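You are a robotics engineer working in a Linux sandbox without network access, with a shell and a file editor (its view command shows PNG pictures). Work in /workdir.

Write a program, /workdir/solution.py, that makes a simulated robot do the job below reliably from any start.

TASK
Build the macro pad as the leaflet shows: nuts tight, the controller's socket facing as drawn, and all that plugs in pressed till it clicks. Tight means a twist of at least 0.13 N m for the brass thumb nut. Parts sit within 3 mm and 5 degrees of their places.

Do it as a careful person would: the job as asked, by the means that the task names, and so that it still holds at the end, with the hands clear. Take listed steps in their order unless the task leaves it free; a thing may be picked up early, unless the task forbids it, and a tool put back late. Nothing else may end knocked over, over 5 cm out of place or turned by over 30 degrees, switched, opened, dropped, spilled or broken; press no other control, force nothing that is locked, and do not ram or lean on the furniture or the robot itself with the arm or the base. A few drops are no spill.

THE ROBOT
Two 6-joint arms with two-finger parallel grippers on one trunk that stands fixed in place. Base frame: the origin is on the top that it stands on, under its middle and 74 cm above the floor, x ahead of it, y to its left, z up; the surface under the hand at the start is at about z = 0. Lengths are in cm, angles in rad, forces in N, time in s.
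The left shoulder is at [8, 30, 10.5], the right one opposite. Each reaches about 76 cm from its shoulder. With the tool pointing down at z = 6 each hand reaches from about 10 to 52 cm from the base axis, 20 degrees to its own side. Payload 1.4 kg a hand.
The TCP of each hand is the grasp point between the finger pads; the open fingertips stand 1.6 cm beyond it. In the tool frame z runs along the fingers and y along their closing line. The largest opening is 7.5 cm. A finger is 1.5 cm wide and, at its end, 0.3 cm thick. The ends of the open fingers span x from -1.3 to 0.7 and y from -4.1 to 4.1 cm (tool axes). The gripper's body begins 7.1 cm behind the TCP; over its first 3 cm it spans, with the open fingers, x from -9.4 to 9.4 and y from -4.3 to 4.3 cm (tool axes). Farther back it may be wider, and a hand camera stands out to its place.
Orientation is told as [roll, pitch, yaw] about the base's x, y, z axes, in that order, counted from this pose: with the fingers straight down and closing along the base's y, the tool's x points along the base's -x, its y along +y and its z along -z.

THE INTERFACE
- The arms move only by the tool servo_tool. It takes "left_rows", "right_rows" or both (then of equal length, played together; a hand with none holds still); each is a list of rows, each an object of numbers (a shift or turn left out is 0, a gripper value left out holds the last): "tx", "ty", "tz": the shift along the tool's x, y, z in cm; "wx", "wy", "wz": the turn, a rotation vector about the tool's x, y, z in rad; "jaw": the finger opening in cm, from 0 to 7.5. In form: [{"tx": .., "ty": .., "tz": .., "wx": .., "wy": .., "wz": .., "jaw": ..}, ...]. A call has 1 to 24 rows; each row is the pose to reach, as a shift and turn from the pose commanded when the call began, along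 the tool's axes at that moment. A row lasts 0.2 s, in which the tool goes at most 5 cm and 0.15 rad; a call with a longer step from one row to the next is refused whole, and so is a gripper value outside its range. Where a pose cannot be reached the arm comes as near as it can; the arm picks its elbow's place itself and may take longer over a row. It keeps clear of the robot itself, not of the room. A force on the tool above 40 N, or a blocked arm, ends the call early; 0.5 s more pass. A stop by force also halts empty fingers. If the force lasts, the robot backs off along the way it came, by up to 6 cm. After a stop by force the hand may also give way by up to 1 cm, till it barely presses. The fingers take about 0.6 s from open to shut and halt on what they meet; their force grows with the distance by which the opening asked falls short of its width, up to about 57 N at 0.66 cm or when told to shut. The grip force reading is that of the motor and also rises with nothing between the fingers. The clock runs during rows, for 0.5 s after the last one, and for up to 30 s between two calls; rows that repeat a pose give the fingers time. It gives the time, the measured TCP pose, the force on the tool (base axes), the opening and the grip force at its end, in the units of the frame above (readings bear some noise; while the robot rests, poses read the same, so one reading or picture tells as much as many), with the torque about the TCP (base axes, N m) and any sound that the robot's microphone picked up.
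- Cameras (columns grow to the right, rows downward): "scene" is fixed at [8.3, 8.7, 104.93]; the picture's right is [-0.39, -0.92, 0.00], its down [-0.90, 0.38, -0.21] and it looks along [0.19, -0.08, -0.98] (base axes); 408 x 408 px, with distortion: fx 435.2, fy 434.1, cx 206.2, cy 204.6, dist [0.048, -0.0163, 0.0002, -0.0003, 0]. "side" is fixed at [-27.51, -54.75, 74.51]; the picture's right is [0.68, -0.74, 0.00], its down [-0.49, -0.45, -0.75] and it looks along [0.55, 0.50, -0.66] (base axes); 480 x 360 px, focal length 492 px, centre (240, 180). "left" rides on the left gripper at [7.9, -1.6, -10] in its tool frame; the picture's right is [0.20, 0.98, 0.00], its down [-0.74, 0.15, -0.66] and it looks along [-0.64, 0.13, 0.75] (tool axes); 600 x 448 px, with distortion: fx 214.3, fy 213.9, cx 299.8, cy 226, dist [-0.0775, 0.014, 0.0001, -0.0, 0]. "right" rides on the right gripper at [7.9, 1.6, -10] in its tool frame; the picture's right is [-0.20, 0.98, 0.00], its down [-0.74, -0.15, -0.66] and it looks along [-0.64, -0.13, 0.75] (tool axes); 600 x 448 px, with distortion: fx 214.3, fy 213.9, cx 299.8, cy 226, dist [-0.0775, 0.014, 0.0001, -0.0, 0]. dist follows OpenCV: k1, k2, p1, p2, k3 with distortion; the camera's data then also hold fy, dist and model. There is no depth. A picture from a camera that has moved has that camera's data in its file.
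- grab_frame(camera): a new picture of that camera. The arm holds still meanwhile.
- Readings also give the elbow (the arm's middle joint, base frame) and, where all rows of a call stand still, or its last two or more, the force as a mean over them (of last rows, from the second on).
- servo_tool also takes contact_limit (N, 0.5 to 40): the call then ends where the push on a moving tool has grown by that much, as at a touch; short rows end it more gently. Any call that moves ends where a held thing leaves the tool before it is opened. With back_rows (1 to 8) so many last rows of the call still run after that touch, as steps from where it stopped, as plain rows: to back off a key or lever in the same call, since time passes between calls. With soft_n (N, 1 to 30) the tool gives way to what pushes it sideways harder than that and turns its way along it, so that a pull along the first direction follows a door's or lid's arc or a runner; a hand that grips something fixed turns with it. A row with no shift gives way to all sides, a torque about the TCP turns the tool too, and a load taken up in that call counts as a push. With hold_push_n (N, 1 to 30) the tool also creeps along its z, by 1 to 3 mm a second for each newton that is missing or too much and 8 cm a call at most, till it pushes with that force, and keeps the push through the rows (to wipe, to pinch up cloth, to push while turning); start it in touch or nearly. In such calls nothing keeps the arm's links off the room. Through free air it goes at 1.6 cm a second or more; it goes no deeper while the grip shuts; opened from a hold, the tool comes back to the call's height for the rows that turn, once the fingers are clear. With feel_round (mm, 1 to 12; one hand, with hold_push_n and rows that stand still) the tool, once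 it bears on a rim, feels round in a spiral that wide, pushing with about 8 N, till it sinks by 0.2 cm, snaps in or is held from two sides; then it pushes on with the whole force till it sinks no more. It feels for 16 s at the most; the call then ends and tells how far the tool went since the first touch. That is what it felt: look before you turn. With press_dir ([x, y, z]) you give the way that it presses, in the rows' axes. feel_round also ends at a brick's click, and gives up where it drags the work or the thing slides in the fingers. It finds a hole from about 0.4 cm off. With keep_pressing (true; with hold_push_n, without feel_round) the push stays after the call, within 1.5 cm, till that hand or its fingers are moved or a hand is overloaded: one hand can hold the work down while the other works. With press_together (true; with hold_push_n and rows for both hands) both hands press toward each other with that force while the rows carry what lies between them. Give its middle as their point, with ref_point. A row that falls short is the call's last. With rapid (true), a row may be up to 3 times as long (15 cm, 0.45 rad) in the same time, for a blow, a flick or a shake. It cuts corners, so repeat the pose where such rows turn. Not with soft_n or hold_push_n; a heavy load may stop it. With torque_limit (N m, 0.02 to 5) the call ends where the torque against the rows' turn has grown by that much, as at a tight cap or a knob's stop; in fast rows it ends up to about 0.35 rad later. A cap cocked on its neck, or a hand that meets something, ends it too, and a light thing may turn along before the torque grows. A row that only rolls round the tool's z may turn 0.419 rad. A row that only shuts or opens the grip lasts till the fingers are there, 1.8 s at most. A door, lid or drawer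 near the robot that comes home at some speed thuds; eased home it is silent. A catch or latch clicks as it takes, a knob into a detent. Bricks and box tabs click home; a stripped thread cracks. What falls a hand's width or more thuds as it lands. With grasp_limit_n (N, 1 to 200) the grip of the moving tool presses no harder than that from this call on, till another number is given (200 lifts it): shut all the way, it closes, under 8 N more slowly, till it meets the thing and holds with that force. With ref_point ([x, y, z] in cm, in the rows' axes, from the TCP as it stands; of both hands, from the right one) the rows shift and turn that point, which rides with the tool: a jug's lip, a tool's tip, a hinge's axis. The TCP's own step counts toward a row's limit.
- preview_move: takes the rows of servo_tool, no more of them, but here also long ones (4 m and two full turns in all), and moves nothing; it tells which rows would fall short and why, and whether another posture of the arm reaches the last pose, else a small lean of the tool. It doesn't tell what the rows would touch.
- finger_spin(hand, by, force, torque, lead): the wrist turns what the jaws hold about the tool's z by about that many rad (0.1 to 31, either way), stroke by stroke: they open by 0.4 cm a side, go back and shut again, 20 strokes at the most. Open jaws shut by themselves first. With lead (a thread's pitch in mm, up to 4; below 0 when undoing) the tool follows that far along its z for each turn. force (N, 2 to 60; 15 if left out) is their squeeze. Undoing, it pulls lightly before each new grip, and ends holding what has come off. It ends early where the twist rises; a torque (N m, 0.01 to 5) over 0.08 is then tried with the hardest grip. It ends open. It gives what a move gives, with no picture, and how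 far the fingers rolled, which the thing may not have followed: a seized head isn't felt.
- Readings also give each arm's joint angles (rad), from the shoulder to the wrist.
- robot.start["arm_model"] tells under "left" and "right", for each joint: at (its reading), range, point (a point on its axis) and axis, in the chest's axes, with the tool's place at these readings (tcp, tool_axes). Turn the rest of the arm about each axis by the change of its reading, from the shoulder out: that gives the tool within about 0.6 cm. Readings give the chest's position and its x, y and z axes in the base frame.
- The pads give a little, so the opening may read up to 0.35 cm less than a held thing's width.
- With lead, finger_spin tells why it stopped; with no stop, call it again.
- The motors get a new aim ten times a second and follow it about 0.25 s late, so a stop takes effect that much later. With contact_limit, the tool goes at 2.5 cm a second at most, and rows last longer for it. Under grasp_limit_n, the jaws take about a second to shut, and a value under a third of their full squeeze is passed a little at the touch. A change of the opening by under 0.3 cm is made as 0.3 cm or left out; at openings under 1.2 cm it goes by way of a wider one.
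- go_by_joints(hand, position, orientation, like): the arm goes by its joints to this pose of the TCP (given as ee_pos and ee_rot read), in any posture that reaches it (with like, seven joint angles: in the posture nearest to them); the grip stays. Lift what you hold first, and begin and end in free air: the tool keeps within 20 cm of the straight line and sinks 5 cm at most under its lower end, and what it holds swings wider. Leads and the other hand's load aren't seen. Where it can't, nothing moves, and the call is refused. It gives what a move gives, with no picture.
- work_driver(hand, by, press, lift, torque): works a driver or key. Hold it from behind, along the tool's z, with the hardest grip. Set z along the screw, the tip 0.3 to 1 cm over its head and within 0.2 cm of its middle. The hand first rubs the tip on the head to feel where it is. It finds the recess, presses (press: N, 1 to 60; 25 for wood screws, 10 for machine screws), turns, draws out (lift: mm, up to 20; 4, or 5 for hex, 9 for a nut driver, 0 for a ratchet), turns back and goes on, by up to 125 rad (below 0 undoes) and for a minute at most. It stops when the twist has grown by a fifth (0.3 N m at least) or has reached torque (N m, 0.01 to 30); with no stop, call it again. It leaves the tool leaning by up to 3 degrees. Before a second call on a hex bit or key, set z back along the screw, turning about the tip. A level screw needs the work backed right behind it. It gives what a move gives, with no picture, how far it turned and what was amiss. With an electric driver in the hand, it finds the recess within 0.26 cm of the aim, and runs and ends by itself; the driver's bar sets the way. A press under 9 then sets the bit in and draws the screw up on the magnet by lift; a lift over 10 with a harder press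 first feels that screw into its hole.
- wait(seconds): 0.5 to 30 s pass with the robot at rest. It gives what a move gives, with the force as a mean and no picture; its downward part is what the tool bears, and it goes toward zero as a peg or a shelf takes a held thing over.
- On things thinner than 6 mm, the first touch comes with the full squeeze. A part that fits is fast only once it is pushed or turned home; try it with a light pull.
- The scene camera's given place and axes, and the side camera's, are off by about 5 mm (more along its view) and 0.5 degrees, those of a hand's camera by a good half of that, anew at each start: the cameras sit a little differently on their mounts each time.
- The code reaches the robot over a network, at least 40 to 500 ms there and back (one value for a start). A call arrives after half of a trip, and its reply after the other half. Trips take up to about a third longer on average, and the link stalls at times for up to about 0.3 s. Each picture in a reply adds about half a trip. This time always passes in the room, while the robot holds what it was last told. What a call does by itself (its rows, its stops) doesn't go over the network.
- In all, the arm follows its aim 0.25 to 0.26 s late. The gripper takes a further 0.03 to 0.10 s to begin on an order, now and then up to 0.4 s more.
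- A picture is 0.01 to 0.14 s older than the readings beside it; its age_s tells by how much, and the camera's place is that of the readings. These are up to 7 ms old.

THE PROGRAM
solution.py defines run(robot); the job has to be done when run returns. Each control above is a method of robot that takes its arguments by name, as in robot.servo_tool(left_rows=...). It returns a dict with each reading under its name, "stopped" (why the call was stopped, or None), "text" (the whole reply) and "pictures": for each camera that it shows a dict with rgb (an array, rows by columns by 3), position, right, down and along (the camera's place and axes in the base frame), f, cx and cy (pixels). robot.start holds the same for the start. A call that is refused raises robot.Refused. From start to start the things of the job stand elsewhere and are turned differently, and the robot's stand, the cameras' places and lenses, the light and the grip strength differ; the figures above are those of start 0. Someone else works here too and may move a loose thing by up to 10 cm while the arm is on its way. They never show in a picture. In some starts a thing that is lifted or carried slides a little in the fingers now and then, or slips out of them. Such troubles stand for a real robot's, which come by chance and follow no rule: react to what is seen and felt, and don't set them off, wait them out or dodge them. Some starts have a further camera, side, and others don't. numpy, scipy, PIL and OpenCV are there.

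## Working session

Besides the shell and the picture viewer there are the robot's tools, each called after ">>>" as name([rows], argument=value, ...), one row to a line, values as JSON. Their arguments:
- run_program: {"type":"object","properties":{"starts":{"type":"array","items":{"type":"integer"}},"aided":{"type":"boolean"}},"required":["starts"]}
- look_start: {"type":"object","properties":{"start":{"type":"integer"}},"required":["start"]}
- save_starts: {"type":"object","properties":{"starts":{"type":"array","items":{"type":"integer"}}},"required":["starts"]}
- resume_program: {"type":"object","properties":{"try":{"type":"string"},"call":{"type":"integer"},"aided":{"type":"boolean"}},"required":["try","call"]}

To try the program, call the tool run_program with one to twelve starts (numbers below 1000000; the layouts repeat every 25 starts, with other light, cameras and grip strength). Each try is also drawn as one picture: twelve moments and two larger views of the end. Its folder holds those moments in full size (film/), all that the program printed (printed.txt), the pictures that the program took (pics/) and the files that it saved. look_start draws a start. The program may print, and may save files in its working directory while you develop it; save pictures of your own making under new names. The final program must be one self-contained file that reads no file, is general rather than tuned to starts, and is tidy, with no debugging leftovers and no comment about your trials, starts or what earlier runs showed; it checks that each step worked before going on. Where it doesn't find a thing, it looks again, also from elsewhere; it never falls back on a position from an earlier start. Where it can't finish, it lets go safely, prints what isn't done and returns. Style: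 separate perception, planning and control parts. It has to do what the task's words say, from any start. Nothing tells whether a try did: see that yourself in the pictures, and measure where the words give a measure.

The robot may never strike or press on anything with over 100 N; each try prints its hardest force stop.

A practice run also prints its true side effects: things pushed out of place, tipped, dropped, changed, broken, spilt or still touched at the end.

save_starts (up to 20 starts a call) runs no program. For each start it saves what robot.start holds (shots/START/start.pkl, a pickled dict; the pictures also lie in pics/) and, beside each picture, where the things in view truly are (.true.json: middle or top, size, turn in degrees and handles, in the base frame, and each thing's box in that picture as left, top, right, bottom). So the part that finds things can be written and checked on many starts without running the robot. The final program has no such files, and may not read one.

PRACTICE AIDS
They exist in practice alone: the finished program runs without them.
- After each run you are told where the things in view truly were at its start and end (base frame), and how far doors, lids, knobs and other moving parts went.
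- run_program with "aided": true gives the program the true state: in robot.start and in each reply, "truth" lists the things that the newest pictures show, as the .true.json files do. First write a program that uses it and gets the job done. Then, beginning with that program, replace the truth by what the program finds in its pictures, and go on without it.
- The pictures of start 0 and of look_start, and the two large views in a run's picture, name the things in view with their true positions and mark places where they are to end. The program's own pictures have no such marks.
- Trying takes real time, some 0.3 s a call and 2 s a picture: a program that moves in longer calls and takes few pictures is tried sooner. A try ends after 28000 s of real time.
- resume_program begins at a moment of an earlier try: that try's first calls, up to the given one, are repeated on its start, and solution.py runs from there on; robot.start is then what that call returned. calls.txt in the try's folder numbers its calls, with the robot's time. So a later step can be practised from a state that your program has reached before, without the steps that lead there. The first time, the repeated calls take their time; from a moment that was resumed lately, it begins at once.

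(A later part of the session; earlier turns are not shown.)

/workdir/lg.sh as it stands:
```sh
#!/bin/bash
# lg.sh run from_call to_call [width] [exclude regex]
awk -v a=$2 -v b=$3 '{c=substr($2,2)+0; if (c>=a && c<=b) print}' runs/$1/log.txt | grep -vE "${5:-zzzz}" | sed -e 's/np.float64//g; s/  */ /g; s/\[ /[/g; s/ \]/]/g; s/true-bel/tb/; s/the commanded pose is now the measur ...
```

>>> run_program(starts=[101,89,93,82,83,84,86,87,88,96,98,91], aided=true)

```text
start 101: the program ran to its end; ended at 1414 s after 826 calls; force stops 0; side effects: none; picture: runs/065_start101/film.png
truly, at the start (base frame, cm): macro pad base middle [24.2, -38.0, 1.6], turned -90.0 degrees; cork sheet middle [39.6, -38.0, 1.3], turned -90.0 degrees; green circuit board middle [9.4, -57.4, 1.7], turned -27.0 degrees; white spacer middle [39.1, -61.6, 1.3], turned -88.0 degrees; macro pad switch plate middle [22.8, -13.6, 1.4], turned -89.0 degrees; orange top frame middle [39.6, -14.5, 1.4], turned -90.0 degrees; brass thumb nut middle [30.1, -34.1, 0.7], turned -126.0 degrees; brass thumb nut middle [31.0, -17.6, 0.7], turned 25.0 degrees; blue controller board middle [5.6, -52.1, 0.6], turned 99.0 degrees; small display middle [30.5, -63.3, 0.5], turned -53.0 degrees; red key switch middle [28.7, -21.8, 0.8], turned -55.0 degrees; yellow key switch middle [33.4, -42.1, 0.8], turned 131.0 degrees; green key switch middle [17.6, -40.5, 0.8], turned -159.0 degrees; blue key switch middle [24.0, -61.4, 0.8], turned 139.0 degrees; red keycap middle [15.6, -10.4, 0.6], turned -38.0 degrees; yellow keycap middle [31.6, -28.7, 0.6], turned 50.0 degrees
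truly, at the end (base frame, cm): macro pad base middle [24.1, -38.0, 1.6], turned -90.0 degrees; cork sheet middle [24.1, -38.0, 1.0], turned -90.0 degrees; green circuit board middle [24.1, -38.0, 2.1], turned 90.0 degrees; white spacer middle [24.1, -38.0, 1.3], turned -90.0 degrees; macro pad switch plate middle [24.0, -38.0, 1.6], turned 90.0 degrees; orange top frame middle [24.1, -38.1, 1.9], turned -90.0 degrees; brass thumb nut middle [24.1, -46.8, 2.7], turned -2.0 degrees; brass thumb nut middle [24.1, -29.2, 2.7], turned 154.0 degrees; blue controller board middle [24.1, -43.8, 1.8], turned 90.0 degrees; small display middle [24.1, -43.8, 2.6], turned -91.0 degrees; red key switch middle [24.0, -41.3, 2.0], turned 179.0 degrees; yellow key switch middle [24.0, -39.4, 2.0], turned -90.0 degrees; green key switch middle [24.1, -37.5, 2.0], turned -90.0 degrees; blue key switch middle [24.1, -35.6, 2.0], turned -180.0 degrees; red keycap middle [24.0, -41.3, 3.0], turned -91.0 degrees; yellow keycap middle [24.0, -39.4, 3.0], turned 89.0 degrees
done

start 89: the program ran to its end; ended at 1572 s after 821 calls; force stops 0; side effects: none; picture: runs/065_start89/film.png
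truly, at the start (base frame, cm): macro pad base middle [22.1, -1.9, 1.6], turned 9.0 degrees; cork sheet middle [39.6, -8.0, 1.3], turned -90.0 degrees; green circuit board middle [26.4, -34.2, 2.3], turned 116.0 degrees; white spacer middle [40.3, -32.4, 1.3], turned -89.0 degrees; macro pad switch plate middle [24.2, 15.5, 1.4], turned -90.0 degrees; orange top frame middle [39.6, 15.5, 1.4], turned -90.0 degrees; brass thumb nut middle [52.4, -38.1, 0.7], turned -120.0 degrees; brass thumb nut middle [54.2, 18.1, 0.7], turned 153.0 degrees; blue controller board middle [45.8, -1.1, 0.6], turned -168.0 degrees; small display middle [42.4, -20.0, 0.5], turned 114.0 degrees; red key switch middle [24.9, -17.7, 0.8], turned 141.0 degrees; yellow key switch middle [13.8, -13.4, 0.8], turned 120.0 degrees; green key switch middle [46.0, -33.6, 0.8], turned 142.0 degrees; blue key switch middle [19.8, -22.5, 0.8], turned -61.0 degrees; red keycap middle [33.1, -13.4, 0.6], turned 12.0 degrees; yellow keycap middle [41.3, 8.7, 0.6], turned 104.0 degrees
truly, at the end (base frame, cm): macro pad base middle [22.1, -1.9, 1.6], turned 9.0 degrees; cork sheet middle [22.1, -1.8, 1.0], turned -171.0 degrees; green circuit board middle [22.2, -1.9, 2.1], turned 9.0 degrees; white spacer middle [22.1, -1.9, 1.4], turned -171.0 degrees; macro pad switch plate middle [22.1, -1.9, 1.6], turned 9.0 degrees; orange top frame middle [22.1, -1.9, 1.9], turned -171.0 degrees; brass thumb nut middle [13.4, -3.2, 2.7], turned -129.0 degrees; brass thumb nut middle [30.8, -0.5, 2.7], turned -76.0 degrees; blue controller board middle [16.4, -2.7, 1.8], turned 9.0 degrees; small display middle [16.4, -2.8, 2.6], turned 10.0 degrees; green key switch middle [22.6, -1.8, 2.0], turned 99.0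 degrees; red keycap middle [18.9, -2.4, 3.0], turned 8.0 degrees; yellow keycap middle [20.8, -2.1, 3.0], turned -171.0 degrees; green keycap middle [22.6, -1.8, 3.0], turned -172.0 degrees; blue keycap middle [24.5, -1.5, 3.0], turned 99.0 degrees; black volume knob middle [27.5, -1.0, 3.1], turned -48.0 degrees
done

start 93: the program ran to its end; ended at 1509 s after 877 calls; force stops 0; side effects: none; picture: runs/065_start93/film.png
truly, at the start (base frame, cm): macro pad base middle [26.9, -10.6, 1.6], turned 90.0 degrees; cork sheet middle [39.6, -8.0, 1.3], turned -90.0 degrees; green circuit board middle [39.9, -29.2, 2.5], turned -70.0 degrees; white spacer middle [40.6, -32.1, 1.3], turned -99.0 degrees; macro pad switch plate middle [24.2, 15.5, 1.4], turned -90.0 degrees; orange top frame middle [42.4, 15.9, 0.8], turned -94.0 degrees; brass thumb nut middle [25.6, -29.0, 0.7], turned 43.0 degrees; brass thumb nut middle [21.1, -1.5, 0.7], turned 4.0 degrees; blue controller board middle [33.7, -3.1, 0.6], turned 174.0 degrees; small display middle [17.7, -1.6, 0.5], turned 177.0 degrees; red key switch middle [32.4, 1.5, 0.8], turned 101.0 degrees; yellow key switch middle [15.0, -41.9, 0.8], turned 48.0 degrees; green key switch middle [23.5, -43.7, 0.8], turned -134.0 degrees; blue key switch middle [18.1, -27.2, 0.8], turned 45.0 degrees; red keycap middle [15.2, -16.0, 0.6], turned 21.0 degrees; yellow keycap middle [29.3, 23.1, 0.6], turned -89.0 degrees
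truly, at the end (base frame, cm): macro pad base middle [26.7, -10.5, 1.6], turned 89.0 degrees; cork sheet middle [26.7, -10.6, 1.0], turned -91.0 degrees; green circuit board middle [26.7, -10.5, 2.1], turned -91.0 degrees; white spacer middle [26.6, -10.5, 1.4], turned 89.0 degrees; macro pad switch plate middle [26.6, -10.5, 1.6], turned -91.0 degrees; orange top frame middle [26.7, -10.5, 1.9], turned -91.0 degrees; brass thumb nut middle [26.8, -1.7, 2.7], turned -134.0 degrees; brass thumb nut middle [26.6, -19.3, 2.7], turned 122.0 degrees; blue controller board middle [26.8, -4.7, 1.8], turned -91.0 degrees; small display middle [26.8, -4.7, 2.6], turned -91.0 degrees; red key switch middle [26.7, -7.3, 2.0], turned 179.0 degrees; yellow key switch middle [26.7, -9.2, 2.0], turned 90.0 degrees; green key switch middle [26.6, -11.1, 2.0], turned -1.0 degrees; blue key switch middle [26.6, -13.0, 2.0], turned -180.0 degrees; red keycap middle [26.7, -7.3, 3.0], turned 89.0 degrees; yellow keycap middle [26.7, -9.2, 3.0], turned 179.0 degrees
done

start 82: the program ran to its end; ended at 1097 s after 513 calls; force stops 0; side effects: none; picture: runs/065_start82/film.png
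truly, at the start (base frame, cm): macro pad base middle [28.7, -27.2, 1.6], turned -83.0 degrees; cork sheet middle [38.0, -27.3, 1.3], turned -93.0 degrees; green circuit board middle [37.6, -33.5, 2.5], turned -91.0 degrees; white spacer middle [37.0, -50.9, 0.8], turned -91.0 degrees; macro pad switch plate middle [24.2, -4.5, 1.4], turned -90.0 degrees; orange top frame middle [38.1, -4.9, 1.4], turned -96.0 degrees; brass thumb nut middle [43.7, -54.4, 0.7], turned -132.0 degrees; brass thumb nut middle [31.4, -9.6, 0.7], turned -31.0 degrees; blue controller board middle [2.8, -12.7, 0.6], turned 81.0 degrees; small display middle [45.2, -61.0, 0.5], turned 131.0 degrees; red key switch middle [20.2, -51.2, 0.8], turned 171.0 degrees; yellow key switch middle [14.6, -36.5, 0.8], turned 48.0 degrees; green key switch middle [44.5, -43.0, 0.8], turned -89.0 degrees; blue key switch middle [29.3, -57.5, 0.8], turned -174.0 degrees; red keycap middle [19.4, -37.2, 0.6], turned 79.0 degrees; yellow keycap middle [44.2, -21.1, 0.6], turned -15.0 degrees
truly, at the end (base frame, cm): macro pad base middle [28.7, -27.2, 1.6], turned -83.0 degrees; cork sheet middle [14.3, -46.0, 1.2], turned -92.0 degrees; green circuit board middle [14.0, -52.9, 1.9], turned -92.0 degrees; white spacer middle [37.0, -50.9, 0.8], turned -91.0 degrees; macro pad switch plate middle [24.2, -4.5, 1.4], turned -90.0 degrees; orange top frame middle [38.1, -4.9, 1.4], turned -96.0 degrees; brass thumb nut middle [43.7, -54.4, 0.7], turned -132.0 degrees; brass thumb nut middle [31.4, -9.6, 0.7], turned -31.0 degrees; blue controller board middle [2.8, -12.7, 0.6], turned 81.0 degrees; small display middle [45.2, -61.0, 0.5], turned 131.0 degrees; red key switch middle [20.2, -51.2, 0.8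], turned 171.0 degrees; yellow key switch middle [12.9, -42.3, 0.8], turned 48.0 degrees; green key switch middle [44.5, -43.0, 0.8], turned -89.0 degrees; blue key switch middle [29.3, -57.5, 0.8], turned -174.0 degrees; red keycap middle [19.4, -37.2, 0.6], turned 79.0 degrees; yellow keycap middle [44.2, -21.1, 0.6], turned -15.0 degrees
gave up lay the cork sheet

start 83: the program ran to its end; ended at 1939 s after 1138 calls; force stops 1, the hardest at 40 N; side effects: none; picture: runs/065_start83/film.png
truly, at the start (base frame, cm): macro pad base middle [24.2, -9.4, 1.6], turned -99.0 degrees; cork sheet middle [41.1, -7.2, 1.3], turned -84.0 degrees; green circuit board middle [20.2, -32.2, 2.2], turned -78.0 degrees; white spacer middle [39.6, -31.5, 1.3], turned -90.0 degrees; macro pad switch plate middle [24.2, 15.5, 1.4], turned -90.0 degrees; orange top frame middle [38.3, 16.2, 1.4], turned -91.0 degrees; brass thumb nut middle [33.7, -41.5, 0.7], turned 163.0 degrees; brass thumb nut middle [30.8, 19.5, 0.7], turned -93.0 degrees; blue controller board middle [10.5, -8.2, 0.6], turned 92.0 degrees; small display middle [11.0, -0.6, 0.5], turned -5.0 degrees; red key switch middle [16.6, -1.2, 0.8], turned 126.0 degrees; yellow key switch middle [45.1, -39.8, 0.8], turned -51.0 degrees; green key switch middle [29.6, 13.3, 0.8], turned -110.0 degrees; blue key switch middle [50.4, -28.4, 0.8], turned -100.0 degrees; red keycap middle [15.5, 12.2, 0.6], turned 24.0 degrees; yellow keycap middle [46.1, 16.1, 0.6], turned -94.0 degrees
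truly, at the end (base frame, cm): macro pad base middle [24.0, -9.4, 1.6], turned -99.0 degrees; cork sheet middle [24.0, -9.4, 1.0], turned -99.0 degrees; green circuit board middle [24.1, -9.4, 2.1], turned -99.0 degrees; white spacer middle [24.0, -9.4, 1.4], turned -99.0 degrees; macro pad switch plate middle [24.0, -9.4, 1.6], turned -99.0 degrees; orange top frame middle [24.0, -9.4, 1.9], turned 81.0 degrees; brass thumb nut middle [25.4, -0.7, 2.7], turned -90.0 degrees; brass thumb nut middle [22.6, -18.1, 2.7], turned 169.0 degrees; blue controller board middle [25.0, -3.7, 1.8], turned -98.0 degrees; small display middle [25.0, -3.7, 2.6], turned -99.0 degrees; red key switch middle [24.6, -6.2, 2.0], turned -10.0 degrees; yellow key switch middle [24.3, -8.0, 2.0], turned -9.0 degrees; green key switch middle [24.0, -9.9, 2.2], turned -10.0 degrees; blue key switch middle [50.4, -28.4, 0.8], turned -100.0 degrees; red keycap middle [15.5, 12.2, 0.6], turned 24.0 degrees; yellow keycap middle [46.1, 16.1, 0.6], turned -94.0 degrees

start 84: the program ran to its end; ended at 1256 s after 913 calls; force stops 0; side effects: none; picture: runs/065_start84/film.png
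truly, at the start (base frame, cm): macro pad base middle [24.2, -18.0, 1.6], turned -90.0 degrees; cork sheet middle [39.8, -17.6, 1.3], turned -91.0 degrees; green circuit board middle [37.4, -19.9, 2.5], turned 109.0 degrees; white spacer middle [39.6, -41.5, 1.3], turned -90.0 degrees; macro pad switch plate middle [24.2, 5.5, 1.4], turned -90.0 degrees; orange top frame middle [38.2, 5.0, 1.4], turned -86.0 degrees; brass thumb nut middle [21.2, -43.6, 0.7], turned 13.0 degrees; brass thumb nut middle [30.1, 3.8, 0.7], turned -62.0 degrees; blue controller board middle [31.8, -28.3, 0.6], turned -65.0 degrees; small display middle [38.4, 5.9, 0.5], turned -51.0 degrees; red key switch middle [12.0, -25.6, 0.8], turned 17.0 degrees; yellow key switch middle [44.8, -39.3, 0.8], turned -175.0 degrees; green key switch middle [30.1, -5.8, 0.8], turned -156.0 degrees; blue key switch middle [13.7, -36.4, 0.8], turned 95.0 degrees; red keycap middle [13.8, -8.4, 0.6], turned -76.0 degrees; yellow keycap middle [13.0, 3.0, 0.6], turned 78.0 degrees
truly, at the end (base frame, cm): macro pad base middle [24.3, -18.0, 1.6], turned -89.0 degrees; cork sheet middle [24.3, -17.9, 1.0], turned -89.0 degrees; green circuit board middle [24.3, -17.9, 2.1], turned -89.0 degrees; white spacer middle [24.3, -17.9, 1.4], turned 91.0 degrees; macro pad switch plate middle [24.3, -18.0, 1.6], turned -89.0 degrees; orange top frame middle [24.3, -17.9, 1.9], turned -89.0 degrees; brass thumb nut middle [24.2, -9.2, 2.7], turned -120.0 degrees; brass thumb nut middle [24.5, -26.8, 2.7], turned 46.0 degrees; blue controller board middle [24.2, -12.1, 1.8], turned -89.0 degrees; small display middle [24.2, -12.1, 2.6], turned 92.0 degrees; red key switch middle [24.3, -14.7, 2.0], turned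 90.0 degrees; yellow key switch middle [24.3, -16.6, 2.0], turned -179.0 degrees; green key switch middle [24.3, -18.5, 2.0], turned -179.0 degrees; blue key switch middle [24.4, -20.5, 2.0], turned 1.0 degrees; red keycap middle [24.3, -14.7, 3.0], turned 1.0 degrees; yellow keycap middle [24.3, -16.6, 3.0], turned 91.0 degrees
done

start 86: the program ran to its end; ended at 694 s after 339 calls; force stops 0; side effects: none; picture: runs/065_start86/film.png
truly, at the start (base frame, cm): macro pad base middle [15.4, -62.0, 1.6], turned -69.0 degrees; cork sheet middle [41.0, -37.0, 1.3], turned -90.0 degrees; green circuit board middle [39.6, -58.9, 2.5], turned 86.0 degrees; white spacer middle [39.6, -61.5, 1.3], turned -90.0 degrees; macro pad switch plate middle [24.0, -14.8, 1.4], turned -90.0 degrees; orange top frame middle [40.8, -15.5, 1.4], turned -90.0 degrees; brass thumb nut middle [13.8, -39.5, 0.7], turned 137.0 degrees; brass thumb nut middle [48.6, -10.8, 0.7], turned -38.0 degrees; blue controller board middle [35.1, -18.4, 0.6], turned 167.0 degrees; small display middle [25.0, -42.9, 0.5], turned 53.0 degrees; red key switch middle [21.5, -38.7, 0.8], turned -129.0 degrees; yellow key switch middle [32.4, -58.5, 0.8], turned -52.0 degrees; green key switch middle [18.7, -42.9, 0.8], turned 140.0 degrees; blue key switch middle [25.3, -37.0, 0.8], turned -120.0 degrees; red keycap middle [33.0, -19.3, 0.6], turned 2.0 degrees; yellow keycap middle [35.1, -34.2, 0.6], turned -86.0 degrees
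truly, at the end (base frame, cm): macro pad base middle [12.2, -58.0, 1.6], turned -54.0 degrees; cork sheet middle [12.2, -58.0, 1.0], turned 126.0 degrees; green circuit board middle [12.1, -57.9, 2.4], turned 126.0 degrees; white spacer middle [13.7, -60.0, 1.2], turned -52.0 degrees; macro pad switch plate middle [24.0, -14.8, 1.4], turned -90.0 degrees; orange top frame middle [40.8, -15.5, 1.4], turned -90.0 degrees; brass thumb nut middle [13.8, -39.5, 0.7], turned 137.0 degrees; brass thumb nut middle [48.6, -10.8, 0.7], turned -38.0 degrees; blue controller board middle [35.1, -18.4, 0.6], turned 167.0 degrees; small display middle [25.0, -42.9, 0.5], turned 53.0 degrees; red key switch middle [21.5, -38.7, 0.8], turned -129.0 degrees; yellow key switch middle [32.4, -58.5, 0.8], turned -52.0 degrees; green key switch middle [18.7, -42.9, 0.8], turned 140.0 degrees; blue key switch middle [25.3, -37.0, 0.8], turned -120.0 degrees; red keycap middle [33.0, -19.3, 0.6], turned 2.0 degrees; yellow keycap middle [35.1, -34.2, 0.6], turned -86.0 degrees
gave up lay the spacer

start 87: the program ran to its end; ended at 1367 s after 933 calls; force stops 0; side effects: none; picture: runs/065_start87/film.png
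truly, at the start (base frame, cm): macro pad base middle [23.3, -21.1, 1.6], turned -94.0 degrees; cork sheet middle [37.9, -17.9, 1.3], turned -94.0 degrees; green circuit board middle [20.6, -40.8, 1.1], turned -15.0 degrees; white spacer middle [39.6, -41.5, 1.3], turned -90.0 degrees; macro pad switch plate middle [25.9, 5.5, 1.4], turned -93.0 degrees; orange top frame middle [39.0, 4.8, 1.4], turned -94.0 degrees; brass thumb nut middle [33.3, -52.8, 0.7], turned -49.0 degrees; brass thumb nut middle [53.6, 3.1, 0.7], turned -166.0 degrees; blue controller board middle [31.1, -14.9, 0.6], turned -28.0 degrees; small display middle [10.3, 2.8, 0.5], turned -77.0 degrees; red key switch middle [6.6, -16.7, 0.8], turned 135.0 degrees; yellow key switch middle [22.6, -49.5, 0.8], turned -178.0 degrees; green key switch middle [46.6, -0.2, 0.8], turned -54.0 degrees; blue key switch middle [29.2, -50.3, 0.8], turned 29.0 degrees; red keycap middle [31.2, -23.3, 0.6], turned 169.0 degrees; yellow keycap middle [49.8, 4.0, 0.6], turned -80.0 degrees
truly, at the end (base frame, cm): macro pad base middle [23.2, -21.1, 1.6], turned -94.0 degrees; cork sheet middle [23.2, -21.1, 1.0], turned -94.0 degrees; green circuit board middle [23.2, -21.1, 2.1], turned -94.0 degrees; white spacer middle [23.3, -21.1, 1.4], turned -94.0 degrees; macro pad switch plate middle [23.3, -21.1, 1.6], turned -94.0 degrees; orange top frame middle [23.2, -21.1, 1.9], turned -94.0 degrees; brass thumb nut middle [23.9, -12.3, 2.7], turned 21.0 degrees; brass thumb nut middle [22.6, -29.9, 2.7], turned -53.0 degrees; blue controller board middle [23.7, -15.3, 1.8], turned -94.0 degrees; small display middle [23.6, -15.3, 2.6], turned -94.0 degrees; red key switch middle [23.5, -17.9, 2.0],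 turned 86.0 degrees; yellow key switch middle [23.4, -19.8, 2.0], turned -94.0 degrees; green key switch middle [23.2, -21.7, 2.0], turned 176.0 degrees; blue key switch middle [23.1, -23.6, 2.0], turned -94.0 degrees; red keycap middle [23.5, -17.9, 3.0], turned -94.0 degrees; yellow keycap middle [23.4, -19.8, 3.0], turned -4.0 degrees
done

start 88: the program ran to its end; ended at 1851 s after 1200 calls; force stops 0; side effects: none; picture: runs/065_start88/film.png
truly, at the start (base frame, cm): macro pad base middle [9.5, -15.4, 1.6], turned 12.0 degrees; cork sheet middle [39.6, -18.0, 1.7], turned -90.0 degrees; green circuit board middle [33.4, -31.0, 1.8], turned 72.0 degrees; white spacer middle [39.6, -41.5, 1.3], turned -90.0 degrees; macro pad switch plate middle [25.5, 5.4, 1.4], turned -96.0 degrees; orange top frame middle [39.6, 5.5, 1.4], turned -90.0 degrees; brass thumb nut middle [23.3, -16.5, 0.7], turned -17.0 degrees; brass thumb nut middle [50.9, 15.3, 0.7], turned 42.0 degrees; blue controller board middle [8.7, 1.7, 0.6], turned -150.0 degrees; small display middle [18.7, -44.4, 0.5], turned 124.0 degrees; red key switch middle [24.4, -10.3, 0.8], turned 97.0 degrees; yellow key switch middle [28.3, -14.7, 0.8], turned 61.0 degrees; green key switch middle [23.5, -21.1, 0.8], turned 94.0 degrees; blue key switch middle [20.3, -48.4, 0.8], turned -95.0 degrees; red keycap middle [38.8, 6.2, 0.6], turned 96.0 degrees; yellow keycap middle [15.1, -0.8, 0.6], turned 76.0 degrees
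truly, at the end (base frame, cm): macro pad base middle [15.5, -13.6, 1.6], turned 97.0 degrees; cork sheet middle [15.6, -13.6, 1.0], turned -83.0 degrees; green circuit board middle [15.5, -13.6, 2.1], turned -83.0 degrees; white spacer middle [15.5, -13.7, 1.3], turned -83.0 degrees; macro pad switch plate middle [15.5, -13.6, 1.6], turned -83.0 degrees; orange top frame middle [15.5, -13.6, 1.9], turned -83.0 degrees; brass thumb nut middle [14.4, -4.9, 2.7], turned 142.0 degrees; brass thumb nut middle [16.6, -22.4, 2.7], turned 64.0 degrees; blue controller board middle [14.8, -7.8, 1.8], turned -83.0 degrees; small display middle [14.8, -7.8, 2.6], turned -82.0 degrees; red key switch middle [15.1, -10.4, 2.0], turned 97.0 degrees; yellow key switch middle [15.3, -12.3, 2.0], turned 98.0 degrees; green key switch middle [15.6, -14.2, 2.0], turned 97.0 degrees; blue key switch middle [15.8, -16.0, 2.0], turned 7.0 degrees; red keycap middle [15.1, -10.4, 3.0], turned 7.0 degrees; yellow keycap middle [15.3, -12.3, 3.0], turned -173.0 degrees
done

start 96: the program ran to its end; ended at 1692 s after 868 calls; force stops 0; side effects: none; picture: runs/065_start96/film.png
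truly, at the start (base frame, cm): macro pad base middle [25.5, -19.4, 1.6], turned -87.0 degrees; cork sheet middle [39.6, -18.0, 1.3], turned -90.0 degrees; green circuit board middle [21.1, -43.8, 1.9], turned 165.0 degrees; white spacer middle [39.6, -41.5, 1.3], turned -90.0 degrees; macro pad switch plate middle [25.4, 4.6, 1.4], turned -89.0 degrees; orange top frame middle [39.6, 5.5, 1.4], turned -90.0 degrees; brass thumb nut middle [34.1, -23.3, 0.7], turned -158.0 degrees; brass thumb nut middle [33.1, 3.8, 0.7], turned -16.0 degrees; blue controller board middle [32.6, -13.4, 0.6], turned -61.0 degrees; small display middle [14.9, 2.3, 0.5], turned -166.0 degrees; red key switch middle [15.5, -35.1, 0.8], turned 61.0 degrees; yellow key switch middle [15.3, -26.3, 0.8], turned -47.0 degrees; green key switch middle [21.2, -39.0, 0.8], turned -122.0 degrees; blue key switch middle [28.2, -34.7, 0.8], turned 118.0 degrees; red keycap middle [11.0, -17.0, 0.6], turned -77.0 degrees; yellow keycap middle [53.8, 9.7, 0.6], turned -60.0 degrees
truly, at the end (base frame, cm): macro pad base middle [25.5, -19.3, 1.6], turned -87.0 degrees; cork sheet middle [25.5, -19.4, 1.0], turned 93.0 degrees; green circuit board middle [25.6, -19.4, 2.1], turned -87.0 degrees; white spacer middle [25.5, -19.4, 1.4], turned 93.0 degrees; macro pad switch plate middle [25.5, -19.4, 1.6], turned -87.0 degrees; orange top frame middle [25.5, -19.4, 1.9], turned -87.0 degrees; brass thumb nut middle [26.0, -28.1, 2.7], turned -111.0 degrees; brass thumb nut middle [25.1, -10.6, 2.7], turned 139.0 degrees; blue controller board middle [25.3, -13.6, 1.8], turned -87.0 degrees; small display middle [25.3, -13.6, 2.6], turned -87.0 degrees; red key switch middle [25.3, -16.1, 2.0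], turned -177.0 degrees; yellow key switch middle [25.4, -18.0, 2.0], turned -178.0 degrees; green key switch middle [25.5, -19.9, 2.0], turned -177.0 degrees; blue key switch middle [25.6, -21.8, 2.0], turned 3.0 degrees; red keycap middle [25.3, -16.1, 3.0], turned 3.0 degrees; yellow keycap middle [25.4, -18.0, 3.0], turned -87.0 degrees
done

start 98: the program ran to its end; ended at 1706 s after 962 calls; force stops 1, the hardest at 40 N; side effects: none; picture: runs/065_start98/film.png
truly, at the start (base frame, cm): macro pad base middle [12.3, -16.9, 1.6], turned 178.0 degrees; cork sheet middle [40.0, -17.3, 1.3], turned -90.0 degrees; green circuit board middle [34.9, -45.2, 2.0], turned -92.0 degrees; white spacer middle [39.6, -41.5, 1.3], turned -90.0 degrees; macro pad switch plate middle [25.8, 4.6, 1.4], turned -98.0 degrees; orange top frame middle [39.6, 5.5, 1.4], turned -90.0 degrees; brass thumb nut middle [46.7, -41.6, 0.7], turned -172.0 degrees; brass thumb nut middle [30.3, -12.4, 0.7], turned 128.0 degrees; blue controller board middle [30.6, -24.5, 0.6], turned 168.0 degrees; small display middle [40.0, 8.5, 0.5], turned 1.0 degrees; red key switch middle [46.1, -45.3, 0.8], turned 163.0 degrees; yellow key switch middle [23.7, -31.8, 0.8], turned 170.0 degrees; green key switch middle [20.7, -43.3, 0.8], turned -180.0 degrees; blue key switch middle [24.4, -42.9, 0.8], turned -132.0 degrees; red keycap middle [33.5, 4.3, 0.6], turned 103.0 degrees; yellow keycap middle [45.0, -1.2, 0.6], turned -43.0 degrees
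truly, at the end (base frame, cm): macro pad base middle [20.2, -12.2, 1.6], turned 148.0 degrees; cork sheet middle [20.2, -12.2, 1.0], turned 148.0 degrees; green circuit board middle [20.2, -12.2, 2.1], turned -32.0 degrees; white spacer middle [20.2, -12.2, 1.4], turned 148.0 degrees; macro pad switch plate middle [20.2, -12.2, 1.6], turned -32.0 degrees; orange top frame middle [20.2, -12.2, 1.9], turned -32.0 degrees; brass thumb nut middle [12.7, -7.6, 2.7], turned 13.0 degrees; brass thumb nut middle [27.7, -16.8, 2.7], turned -178.0 degrees; blue controller board middle [15.3, -9.1, 1.8], turned -32.0 degrees; small display middle [15.3, -9.1, 2.6], turned -32.0 degrees; red key switch middle [17.4, -10.5, 2.0], turned -122.0 degrees; yellow key switch middle [19.0, -11.5, 2.0], turned 148.0 degrees; green key switch middle [20.6, -12.5, 2.0], turned -121.0 degrees; red keycap middle [17.4, -10.5, 3.0], turned -32.0 degrees; yellow keycap middle [19.0, -11.5, 3.0], turned 150.0 degrees; green keycap middle [20.6, -12.5, 3.0], turned -122.0 degrees

start 91: the program ran to its end; ended at 1402 s after 904 calls; force stops 1, the hardest at 40 N; side effects: none; picture: runs/065_start91/film.png
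truly, at the start (base frame, cm): macro pad base middle [25.3, -46.3, 1.6], turned -77.0 degrees; cork sheet middle [39.9, -43.4, 1.3], turned -88.0 degrees; green circuit board middle [27.9, -65.9, 2.2], turned 32.0 degrees; white spacer middle [39.6, -66.5, 1.3], turned -90.0 degrees; macro pad switch plate middle [23.5, -18.8, 1.4], turned -93.0 degrees; orange top frame middle [39.5, -19.0, 1.4], turned -90.0 degrees; brass thumb nut middle [46.6, -74.4, 0.7], turned -123.0 degrees; brass thumb nut middle [13.4, -32.0, 0.7], turned -125.0 degrees; blue controller board middle [32.8, -23.4, 0.6], turned 52.0 degrees; small display middle [50.1, -69.1, 0.5], turned -96.0 degrees; red key switch middle [14.1, -63.7, 0.8], turned 30.0 degrees; yellow key switch middle [13.9, -76.9, 0.8], turned 58.0 degrees; green key switch middle [33.6, -28.6, 0.8], turned 74.0 degrees; blue key switch middle [19.7, -32.8, 0.8], turned 59.0 degrees; red keycap middle [47.3, -31.7, 0.6], turned 42.0 degrees; yellow keycap middle [43.9, -21.0, 0.6], turned -5.0 degrees
truly, at the end (base frame, cm): macro pad base middle [25.3, -46.4, 1.6], turned -78.0 degrees; cork sheet middle [25.3, -46.4, 1.0], turned -78.0 degrees; green circuit board middle [25.3, -46.4, 2.1], turned 102.0 degrees; white spacer middle [25.3, -46.4, 1.3], turned -78.0 degrees; macro pad switch plate middle [25.3, -46.4, 1.6], turned 102.0 degrees; orange top frame middle [25.3, -46.4, 1.9], turned -78.0 degrees; brass thumb nut middle [27.1, -55.0, 2.7], turned 22.0 degrees; brass thumb nut middle [23.5, -37.8, 2.7], turned 11.0 degrees; blue controller board middle [26.4, -52.1, 1.8], turned 103.0 degrees; small display middle [26.5, -52.1, 2.6], turned -78.0 degrees; red key switch middle [26.0, -49.6, 2.0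], turned -79.0 degrees; yellow key switch middle [25.6, -47.7, 2.0], turned 11.0 degrees; green key switch middle [25.2, -45.9, 2.0], turned -80.0 degrees; blue key switch middle [24.8, -44.0, 2.0], turned -79.0 degrees; red keycap middle [26.0, -49.6, 3.0], turned -79.0 degrees; yellow keycap middle [25.6, -47.7, 3.0], turned -79.0 degrees
done
```

```bash
cd /workdir; for d in runs/065*; do echo "## $d"; grep -E "TROUBLE|EXCEPTION|GAVE|DONE|ENOUGH|end real|leant" $d/log.txt | cut -c1-130 | head -12; done
```

```text
## runs/065_start101
 914.7 c489 TROUBLE the red switch has slipped ['insert', 'fetch', 'take', 'follow', 'play']
1408.8 c825 DONE
1413.8 c826 end real 3022 s
## runs/065_start82
 477.7 c227 TROUBLE the cork sheet is not to be seen ['lay', 'lower', 'fetch', 'uncover', 'locate']
 584.8 c273 TROUBLE the cork sheet is not to be seen ['lay', 'lower', 'fetch', 'uncover', 'locate']
 672.0 c313 TROUBLE the cork sheet is not to be seen ['_run_code', '<module>', 'attempt', 'lay', 'locate']
 758.7 c354 TROUBLE the cork sheet is not to be seen ['_run_code', '<module>', 'attempt', 'lay', 'locate']
 857.1 c396 TROUBLE the cork sheet is not to be seen ['_run_code', '<module>', 'attempt', 'lay', 'locate']
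1000.1 c471 TROUBLE the cork sheet is not to be seen ['lay', 'lower', 'fetch', 'uncover', 'locate']
1092.1 c512 TROUBLE the cork sheet is not to be seen ['_run_code', '<module>', 'attempt', 'lay', 'locate']
1092.1 c512 GAVE UP
1096.5 c513 end real 1804 s
## runs/065_start83
 816.5 c483 TROUBLE the fingers have missed the controller ['attempt', 'insert', 'fetch', 'take', 'close_on']
 962.1 c593 TROUBLE stopped in row 1 (left hand): the force on the tool passed its limit at 40 N (the readings are from after the 
1039.5 c633 TROUBLE the display could not be taken ['_run_code', '<module>', 'attempt', 'insert', 'fetch']
1108.8 c675 TROUBLE the display could not be taken ['_run_code', '<module>', 'attempt', 'insert', 'fetch']
1215.8 c736 TROUBLE the display is not to be seen ['attempt', 'insert', 'fetch', 'uncover', 'locate']
1300.5 c777 TROUBLE the display is not to be seen ['attempt', 'insert', 'fetch', 'uncover', 'locate']
1349.7 c808 TROUBLE the fingers have missed the display ['insert', 'fetch', 'put_aside', 'take', 'close_on']
1676.8 c1023 TROUBLE the green switch has slipped ['attempt', 'insert', 'seek', 'nudge', 'play']
1782.5 c1072 TROUBLE the green switch is not to be seen ['attempt', 'insert', 'fetch', 'uncover', 'locate']
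1889.0 c1119 TROUBLE the green switch is not to be seen ['attempt', 'insert', 'fetch', 'uncover', 'locate']
1938.4 c1138 ENOUGH
1938.4 c1138 end real 3701 s
## runs/065_start84
 151.4 c100 TROUBLE the circuit board has slipped ['put_aside', 'put_down', 'settle', 'follow', 'play']
 837.4 c556 TROUBLE something beside the display is in the fingers' way ['attempt', 'insert', 'fetch', 'take', 'close_on']
1253.2 c912 DONE
1256.3 c913 end real 2683 s
## runs/065_start86
 199.7 c116 TROUBLE the circuit board does not lie flat on the stack ['_run_module_as_main', '_run_code', '<module>', 'attempt', '
 270.9 c149 TROUBLE the spacer is not to be seen ['_run_code', '<module>', 'attempt', 'lay', 'locate']
 339.3 c179 TROUBLE the spacer is not to be seen ['_run_code', '<module>', 'attempt', 'lay', 'locate']
 405.9 c210 TROUBLE the spacer is not to be seen ['_run_code', '<module>', 'attempt', 'lay', 'locate']
 472.4 c241 TROUBLE the spacer is not to be seen ['_run_code', '<module>', 'attempt', 'lay', 'locate']
 549.0 c274 TROUBLE the spacer is not to be seen ['_run_code', '<module>', 'attempt', 'lay', 'locate']
 615.3 c305 TROUBLE the spacer is not to be seen ['_run_code', '<module>', 'attempt', 'lay', 'locate']
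 688.4 c338 TROUBLE the spacer is not to be seen ['_run_code', '<module>', 'attempt', 'lay', 'locate']
 688.4 c338 GAVE UP
 693.8 c339 end real 1138 s
## runs/065_start87
 529.0 c321 TROUBLE the hand does not get to the nut ['insert', 'fetch', 'put_aside', 'take', 'close_on']
 538.5 c331 TROUBLE the hand does not get to the nut ['insert', 'fetch', 'put_aside', 'take', 'close_on']
 967.3 c627 TROUBLE the red switch has slipped ['insert', 'touch_rim', 'travel', 'follow', 'play']
1183.2 c800 TROUBLE the fingers have missed the yellow keycap ['insert', 'fetch', 'put_aside', 'take', 'close_on']
1363.3 c932 DONE
1366.5 c933 end real 2715 s
## runs/065_start88
1076.0 c662 TROUBLE the controller could not be taken ['_run_code', '<module>', 'attempt', 'insert', 'fetch']
1212.7 c753 TROUBLE the controller could not be taken ['_run_code', '<module>', 'attempt', 'insert', 'fetch']
1556.8 c1003 TROUBLE something beside the blue switch is in the fingers' way ['attempt', 'insert', 'fetch', 'take', 'close_on']
1846.3 c1199 DONE
1851.4 c1200 end real 3604 s
## runs/065_start89
1566.7 c820 DONE
1571.6 c821 end real 3064 s
## runs/065_start91
1041.6 c631 TROUBLE stopped in row 1 (right hand): the force on the tool passed its limit at 40 N (the readings are from after the
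1171.0 c726 TROUBLE something beside the red keycap is in the fingers' way ['attempt', 'insert', 'fetch', 'take', 'close_on']
1183.9 c737 TROUBLE something beside the red keycap is in the fingers' way ['attempt', 'insert', 'fetch', 'take', 'close_on']
1399.8 c903 DONE
1402.0 c904 end real 2923 s
## runs/065_start93
 825.9 c429 TROUBLE the controller has slipped ['insert', 'touch_rim', 'travel', 'follow', 'play']
1504.3 c876 DONE
1508.4 c877 end real 3045 s
## runs/065_start96
1257.0 c616 TROUBLE the green switch has slipped ['insert', 'fetch', 'take', 'follow', 'play']
1631.8 c831 TROUBLE the knob has slipped ['insert', 'touch_rim', 'travel', 'follow', 'play']
1688.6 c867 DONE
1691.9 c868 end real 3340 s
## runs/065_start98
1025.1 c534 TROUBLE something beside the display is in the fingers' way ['attempt', 'insert', 'fetch', 'take', 'close_on']
1329.2 c717 TROUBLE stopped in row 1 (right hand): the force on the tool passed its limit at 40 N (the readings are from after the
1592.9 c879 TROUBLE the fingers have missed the green keycap ['attempt', 'insert', 'fetch', 'take', 'close_on']
1608.9 c893 TROUBLE something beside the green keycap is in the fingers' way ['attempt', 'insert', 'fetch', 'take', 'close_on']
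1706.3 c962 ENOUGH
1706.3 c962 end real 3700 s
```

```bash
cd /workdir && ./lg.sh 065_start82 0 240 220 | grep -v permits | head -90
```

```text
 0.0 c0 ===== 0 look round (real 0 s, cpu 0)
 85.1 c38 tour 18 views
 85.1 c38 table -66.0 9 leaflet 50.0
 85.1 c38 plates top [38.15 -4.93 1.49] y84 t0.2 n6; swit [24.13 -4.49 1.51] y-90 t0.2 n8; circ [37.59 -33.56 1.6] y-91 t1.4 n11; spac [36.95 -50.93 0.94] y89 t14.3 n5; cork [38.85 -16.14 1.23] y93 t8.4 n3; base [28.66 -
 85.1 c38 finds green keycap 0.96 [19. -23.]; knob 0.94 [27. -43.]; blue keycap 0.94 [14. -6.]; yellow switch 0.94 [15. -36.]; red switch 0.93 [20. -51.]; yellow keycap 0.93 [44. -21.]; red keycap 0.90 [19. -37.]; nut 0.
 85.1 c38 ===== 1 set up the base (real 165 s, cpu 16)
 100.6 c41 take yellow switch [14.55 -36.43 0.] y49 t0.0 right cost 2.0 yaw -20 at [0.18 -0.07 1.94] pitch 11 fit=False touch=False
 108.3 c44 confirm NO tb [-1.15 -4.17 0.05] dy0 tilt0 ['ch 0.99']
 108.3 c44 ===== 2 lay the cork sheet (real 198 s, cpu 21)
 108.3 c44 take circuit board [37.6 -33.56 1.6] y-91 t1.5 right cost 0.3 yaw 0 at [0. 0. 0.98] pitch 0 fit=True touch=False
 117.2 c46 confirm [0.05 0. -0.04 0.3 -0.15 -0.05] tb [0.03 0.11 0.02] dy0 tilt2 []
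 127.3 c56 in hand ok 80/101 [0.01 0.05 -0.08 -3.48 -0.38 -0.33] tb [0.13 0.08 0.] dy-0 tilt4
 127.3 c56 taken w5.56 gf15.1 F[0.1, -0.4, -1.6] held [0.04 0.05 -0.09 3.48 -0.38 0.33] tb [0.12 0.08 0.] dy-0 tilt4
 127.3 c56 put circuit board [14. -53. 0.16] y-91 t0.0
 137.1 c63 put [13.97 -52.81 0.16] y-91 t0.0 tb [0.13 0.01 0.82] dy0 tilt5
 137.1 c63 take cork sheet [38.84 -16.15 1.25] y93 t8.5 right cost 0.1 yaw 180 at [0. 0. 0.96] pitch 0 fit=True touch=False
 143.0 c65 confirm NO tb [-24.44 -30.26 0.05] dy-6 tilt6 []
 143.0 c65 search cork sheet 1 views: None
 154.0 c71 tour 3 views
 154.0 c71 search cork sheet 3 views: None
 232.8 c107 tour 16 views
 232.8 c107 search cork sheet 16 views: [14.31 -46.41 1.1] y87 t6.7 tb [0.09 -0. 0.2] dy-0 tilt6
 232.8 c107 take circuit board [14.04 -52.69 0.85] y-91 t4.8 right cost 1.1 yaw 0 at [0. 0. 1.1] pitch 0 fit=True touch=False
 238.3 c109 confirm [-0.02 -0.05 -0.01 -0.02 -0.05 -0.1] tb [0.11 -0.05 0.14] dy0 tilt5 []
 248.4 c119 in hand ok 102/103 [-0.06 0.04 -0.13 -0.67 -0.05 0.04] tb [0.11 -0.02 0.05] dy0 tilt4
 248.4 c119 taken w5.56 gf16.1 F[0.5, -0.7, -0.8] held [0.03 0.04 0.13 0.67 -0.05 -0.04] tb [0.11 -0.02 0.05] dy0 tilt4
 248.4 c119 put circuit board [6. -53. 0.16] y-91 t0.0
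 258.6 c128 put [6.01 -52.84 0.16] y-91 t0.0 tb [0.19 -0.26 2.42] dy0 tilt14
 258.6 c128 take cork sheet [14.31 -46.41 1.1] y87 t6.7 right cost 0.0 yaw 180 at [0. 0. 0.96] pitch 0 fit=True touch=False
 261.6 c130 confirm NO tb [-7.91 -0.3 2.5] dy1 tilt20 []
 261.6 c130 search cork sheet 1 views: None
 269.1 c134 tour 2 views
 269.1 c134 search cork sheet 2 views: [6.58 -46.78 3.56] y91 t17.4 tb [-0.18 0.15 0.04] dy-3 tilt20
 269.1 c134 take cork sheet [6.58 -46.78 3.56] y91 t17.4 right cost 0.0 yaw 180 at [0. 0. 0.96] pitch 0 fit=True touch=False
 273.0 c136 confirm NO tb [-0.18 0.15 0.04] dy-3 tilt20 []
 273.0 c136 search cork sheet 1 views: None
 290.5 c143 tour 3 views
 290.5 c143 search cork sheet 3 views: None
 382.1 c181 tour 16 views
 382.1 c181 search cork sheet 16 views: [6.41 -46.6 3.49] y89 t19.7 tb [-0.01 -0.03 0.1] dy-1 tilt20
 384.7 c183 take cork sheet [6.41 -46.6 3.49] y89 t19.7 right cost 0.6 yaw 180 at [1.6 0. 0.96] pitch 0 fit=True touch=False
 388.7 c185 confirm NO tb [-0.01 -0.03 0.1] dy-1 tilt20 []
 388.7 c185 search cork sheet 1 views: None
 398.0 c191 tour 3 views
 398.0 c191 search cork sheet 3 views: None
 477.7 c227 tour 16 views
 477.7 c227 search cork sheet 16 views: None
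 477.7 c227 TROUBLE the cork sheet is not to be seen ['lay', 'lower', 'fetch', 'uncover', 'locate']
 477.7 c227 search cork sheet 1 views: None
 489.1 c231 tour 2 views
 489.1 c231 search cork sheet 2 views: [6.4 -46.71 3.38] y89 t19.9 tb [-0. 0.07 0.21] dy-0 tilt20
 489.1 c231 take cork sheet [6.4 -46.71 3.38] y89 t19.9 right cost 1.1 yaw 180 at [-1.39 -0. 0.94] pitch 11 fit=True touch=False
 492.8 c233 confirm NO tb [-0. 0.07 0.21] dy-0 tilt20 []
 492.8 c233 search cork sheet 1 views: None
 502.2 c237 tour 2 views
 502.2 c237 search cork sheet 2 views: None
```

```bash
cd /workdir && ./lg.sh 065_start86 0 152 220 | grep -v permits | head -70
```

```text
 0.0 c0 ===== 0 look round (real 0 s, cpu 0)
 67.3 c35 tour 18 views
 67.3 c35 table -75.0 -1 leaflet 47.0
 67.3 c35 plates top [40.73 -15.4 1.48] y90 t0.0 n6; swit [23.88 -14.62 1.5] y-90 t0.3 n9; circ [39.58 -58.93 1.47] y86 t0.0 n7; cork [40.97 -36.97 1.4] y90 t0.3 n10; base [15.27 -61.97 0.88] y111 t0.0 n6;
 67.3 c35 finds red keycap 0.99 [33. -19.]; green keycap 0.96 [26. -30.]; red switch 0.96 [21. -39.]; nut 0.93 [49. -11.]; knob 0.93 [26. -33.]; green switch 0.93 [19. -43.]; yellow switch 0.92 [32. -59.]; blue keycap 0.
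 67.3 c35 ===== 1 set up the base (real 162 s, cpu 18)
 67.3 c35 take base [15.27 -61.97 0.88] y111 t0.0 right cost 0.1 yaw 180 at [0. 0. 0.68] pitch 0 fit=True touch=True
 90.0 c37 confirm [-0.19 0.03 0. 0.59 -0.23 0.1] tb [0.08 0.16 0.] dy0 tilt0 []
 102.4 c50 in hand ok 77/89 [0.01 0.03 0.06 -0.21 -0.5 0.06] tb [0.06 0.05 -0.08] dy0 tilt1
 102.4 c50 taken w5.58 gf52.2 F[-1.9, 3.1, -5.6] held [0.02 -0.03 -0.1 -0.21 0.5 -0.06] tb [0.07 0.05 -0.08] dy0 tilt1
 102.4 c50 put base [12. -58. 0.89] y126 t0.0
 110.7 c57 put [12.07 -58.11 0.89] y126 t0.0 tb [0.13 0.11 0.] dy0 tilt0
 110.7 c57 ===== 2 lay the cork sheet (real 228 s, cpu 22)
 110.7 c57 take cork sheet [40.96 -36.97 1.41] y90 t0.3 right cost 0.2 yaw 0 at [0. 0. 0.96] pitch 0 fit=True touch=False
 119.5 c59 confirm [0.02 -0.02 -0.04 -0.36 -0.1 0.06] tb [0.02 -0.05 0.03] dy0 tilt0 []
 131.7 c72 in hand ok 103/106 [0. 0.05 -0.01 0.28 0.19 0.23] tb [0.05 -0.11 -0.04] dy0 tilt0
 131.7 c72 taken w5.54 gf13.9 F[-1.7, -0.1, -0.4] held [-0.06 0.05 -0.04 -0.28 0.19 -0.23] tb [0.05 -0.11 -0.04] dy0 tilt0
 137.2 c74 in hand ok 106/106 [0.01 -0. 0.01 -0.02 -0.03 -0.02] tb [0.02 0.03 0.06] dy0 tilt1
 137.2 c74 pad 93/93 good=True [-0. 0.01 -0.04 -0.03]
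 149.1 c80 wiggle [-0.29 0.19 -0.1 -1.2 0.49 -179.59] w5.54 gf13.3 F[-0.6, -1.2, 3.7]
 154.6 c81 wiggle [0.01 0.02 -0.55 -0.86 0.71 -179.76] w5.54 gf13.5 F[0.6, 1.1, 0.0]
 155.7 c83 in hand ok 99/105 [-0.02 -0. -0.05 -0.59 1.24 0.04] tb [-0.02 0.17 0.1] dy-0 tilt1
 155.7 c83 thread True (0, 0) [0.02 -0.05 1.61 0.13 0.69 0.22] w5.54 gf14.4 F[0.2, 0.9, 0.0]
 159.7 c87 laid True 131/140 [-0.06 -0.09 0.01 -0.14 -0.23 -0.07] tb [0.06 0.03 0.05] dy0 tilt0
 159.7 c87 ===== 3 lay the circuit board (real 323 s, cpu 25)
 159.7 c87 take circuit board [39.56 -58.95 1.52] y86 t0.3 right cost 0.5 yaw 180 at [0. 0. 0.98] pitch 0 fit=True touch=False
 163.4 c89 confirm [0.05 0.03 -0.01 0.26 0.14 -0.02] tb [0.07 -0.01 0.08] dy-0 tilt0 []
 173.7 c100 in hand ok 110/110 [-0.05 0.06 -0.11 -0.2 -0.05 1.26] tb [0.05 -0.08 -0.03] dy-0 tilt0
 173.7 c100 taken w5.58 gf10.2 F[-3.6, 2.8, -1.5] held [-0.13 -0.06 0.22 -0.2 0.05 -1.26] tb [0.05 -0.09 -0.03] dy-0 tilt0
 177.5 c102 in hand ok 109/110 [-0.01 -0. -0.01 -0.14 0.02 0.01] tb [0.13 0.13 0.01] dy0 tilt1
 177.5 c102 pad 96/98 good=True [-0.07 0.01 -0.12 0.01]
 189.3 c108 wiggle [-0.04 0.06 -0.64 0.17 -0.04 0.16] w5.58 gf9.6 F[0.8, -1.9, 0.9]
 190.4 c110 in hand ok 92/108 [-0.01 0.01 -0.05 0.93 4.02 -0.11] tb [0.03 0.08 0.05] dy-0 tilt4
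 196.2 c111 wiggle [-0.07 -0.03 -1.04 0.93 -4.27 0.08] w5.58 gf9.7 F[0.4, -0.5, -0.1]
 196.2 c112 in hand ok 100/108 [0. -0. 0. -0.09 -1. 0.05] tb [0.04 0.06 -0.03] dy0 tilt3
 196.2 c112 thread True (0, 0) [-0.06 -0.03 1.07 0.82 -3.27 0.03] w5.58 gf9.7 F[0.4, -0.5, -0.1]
 199.7 c116 laid False 129/144 [0.12 -0.04 0.34 -0.09 0.6 0.05] tb [-0. 0.15 0.35] dy0 tilt0
 199.7 c116 TROUBLE the circuit board does not lie flat on the stack [    'lay']
 199.7 c116 search circuit board 1 views: [12.07 -57.93 1.48] y126 t0.6 tb [0.04 0.03 -0.] dy0 tilt0
 199.7 c116 ===== 4 lay the spacer (real 412 s, cpu 26)
 270.9 c149 tour 14 views
 270.9 c149 search spacer 14 views: None
 270.9 c149 TROUBLE the spacer is not to be seen [   'lay', 'locate']
```

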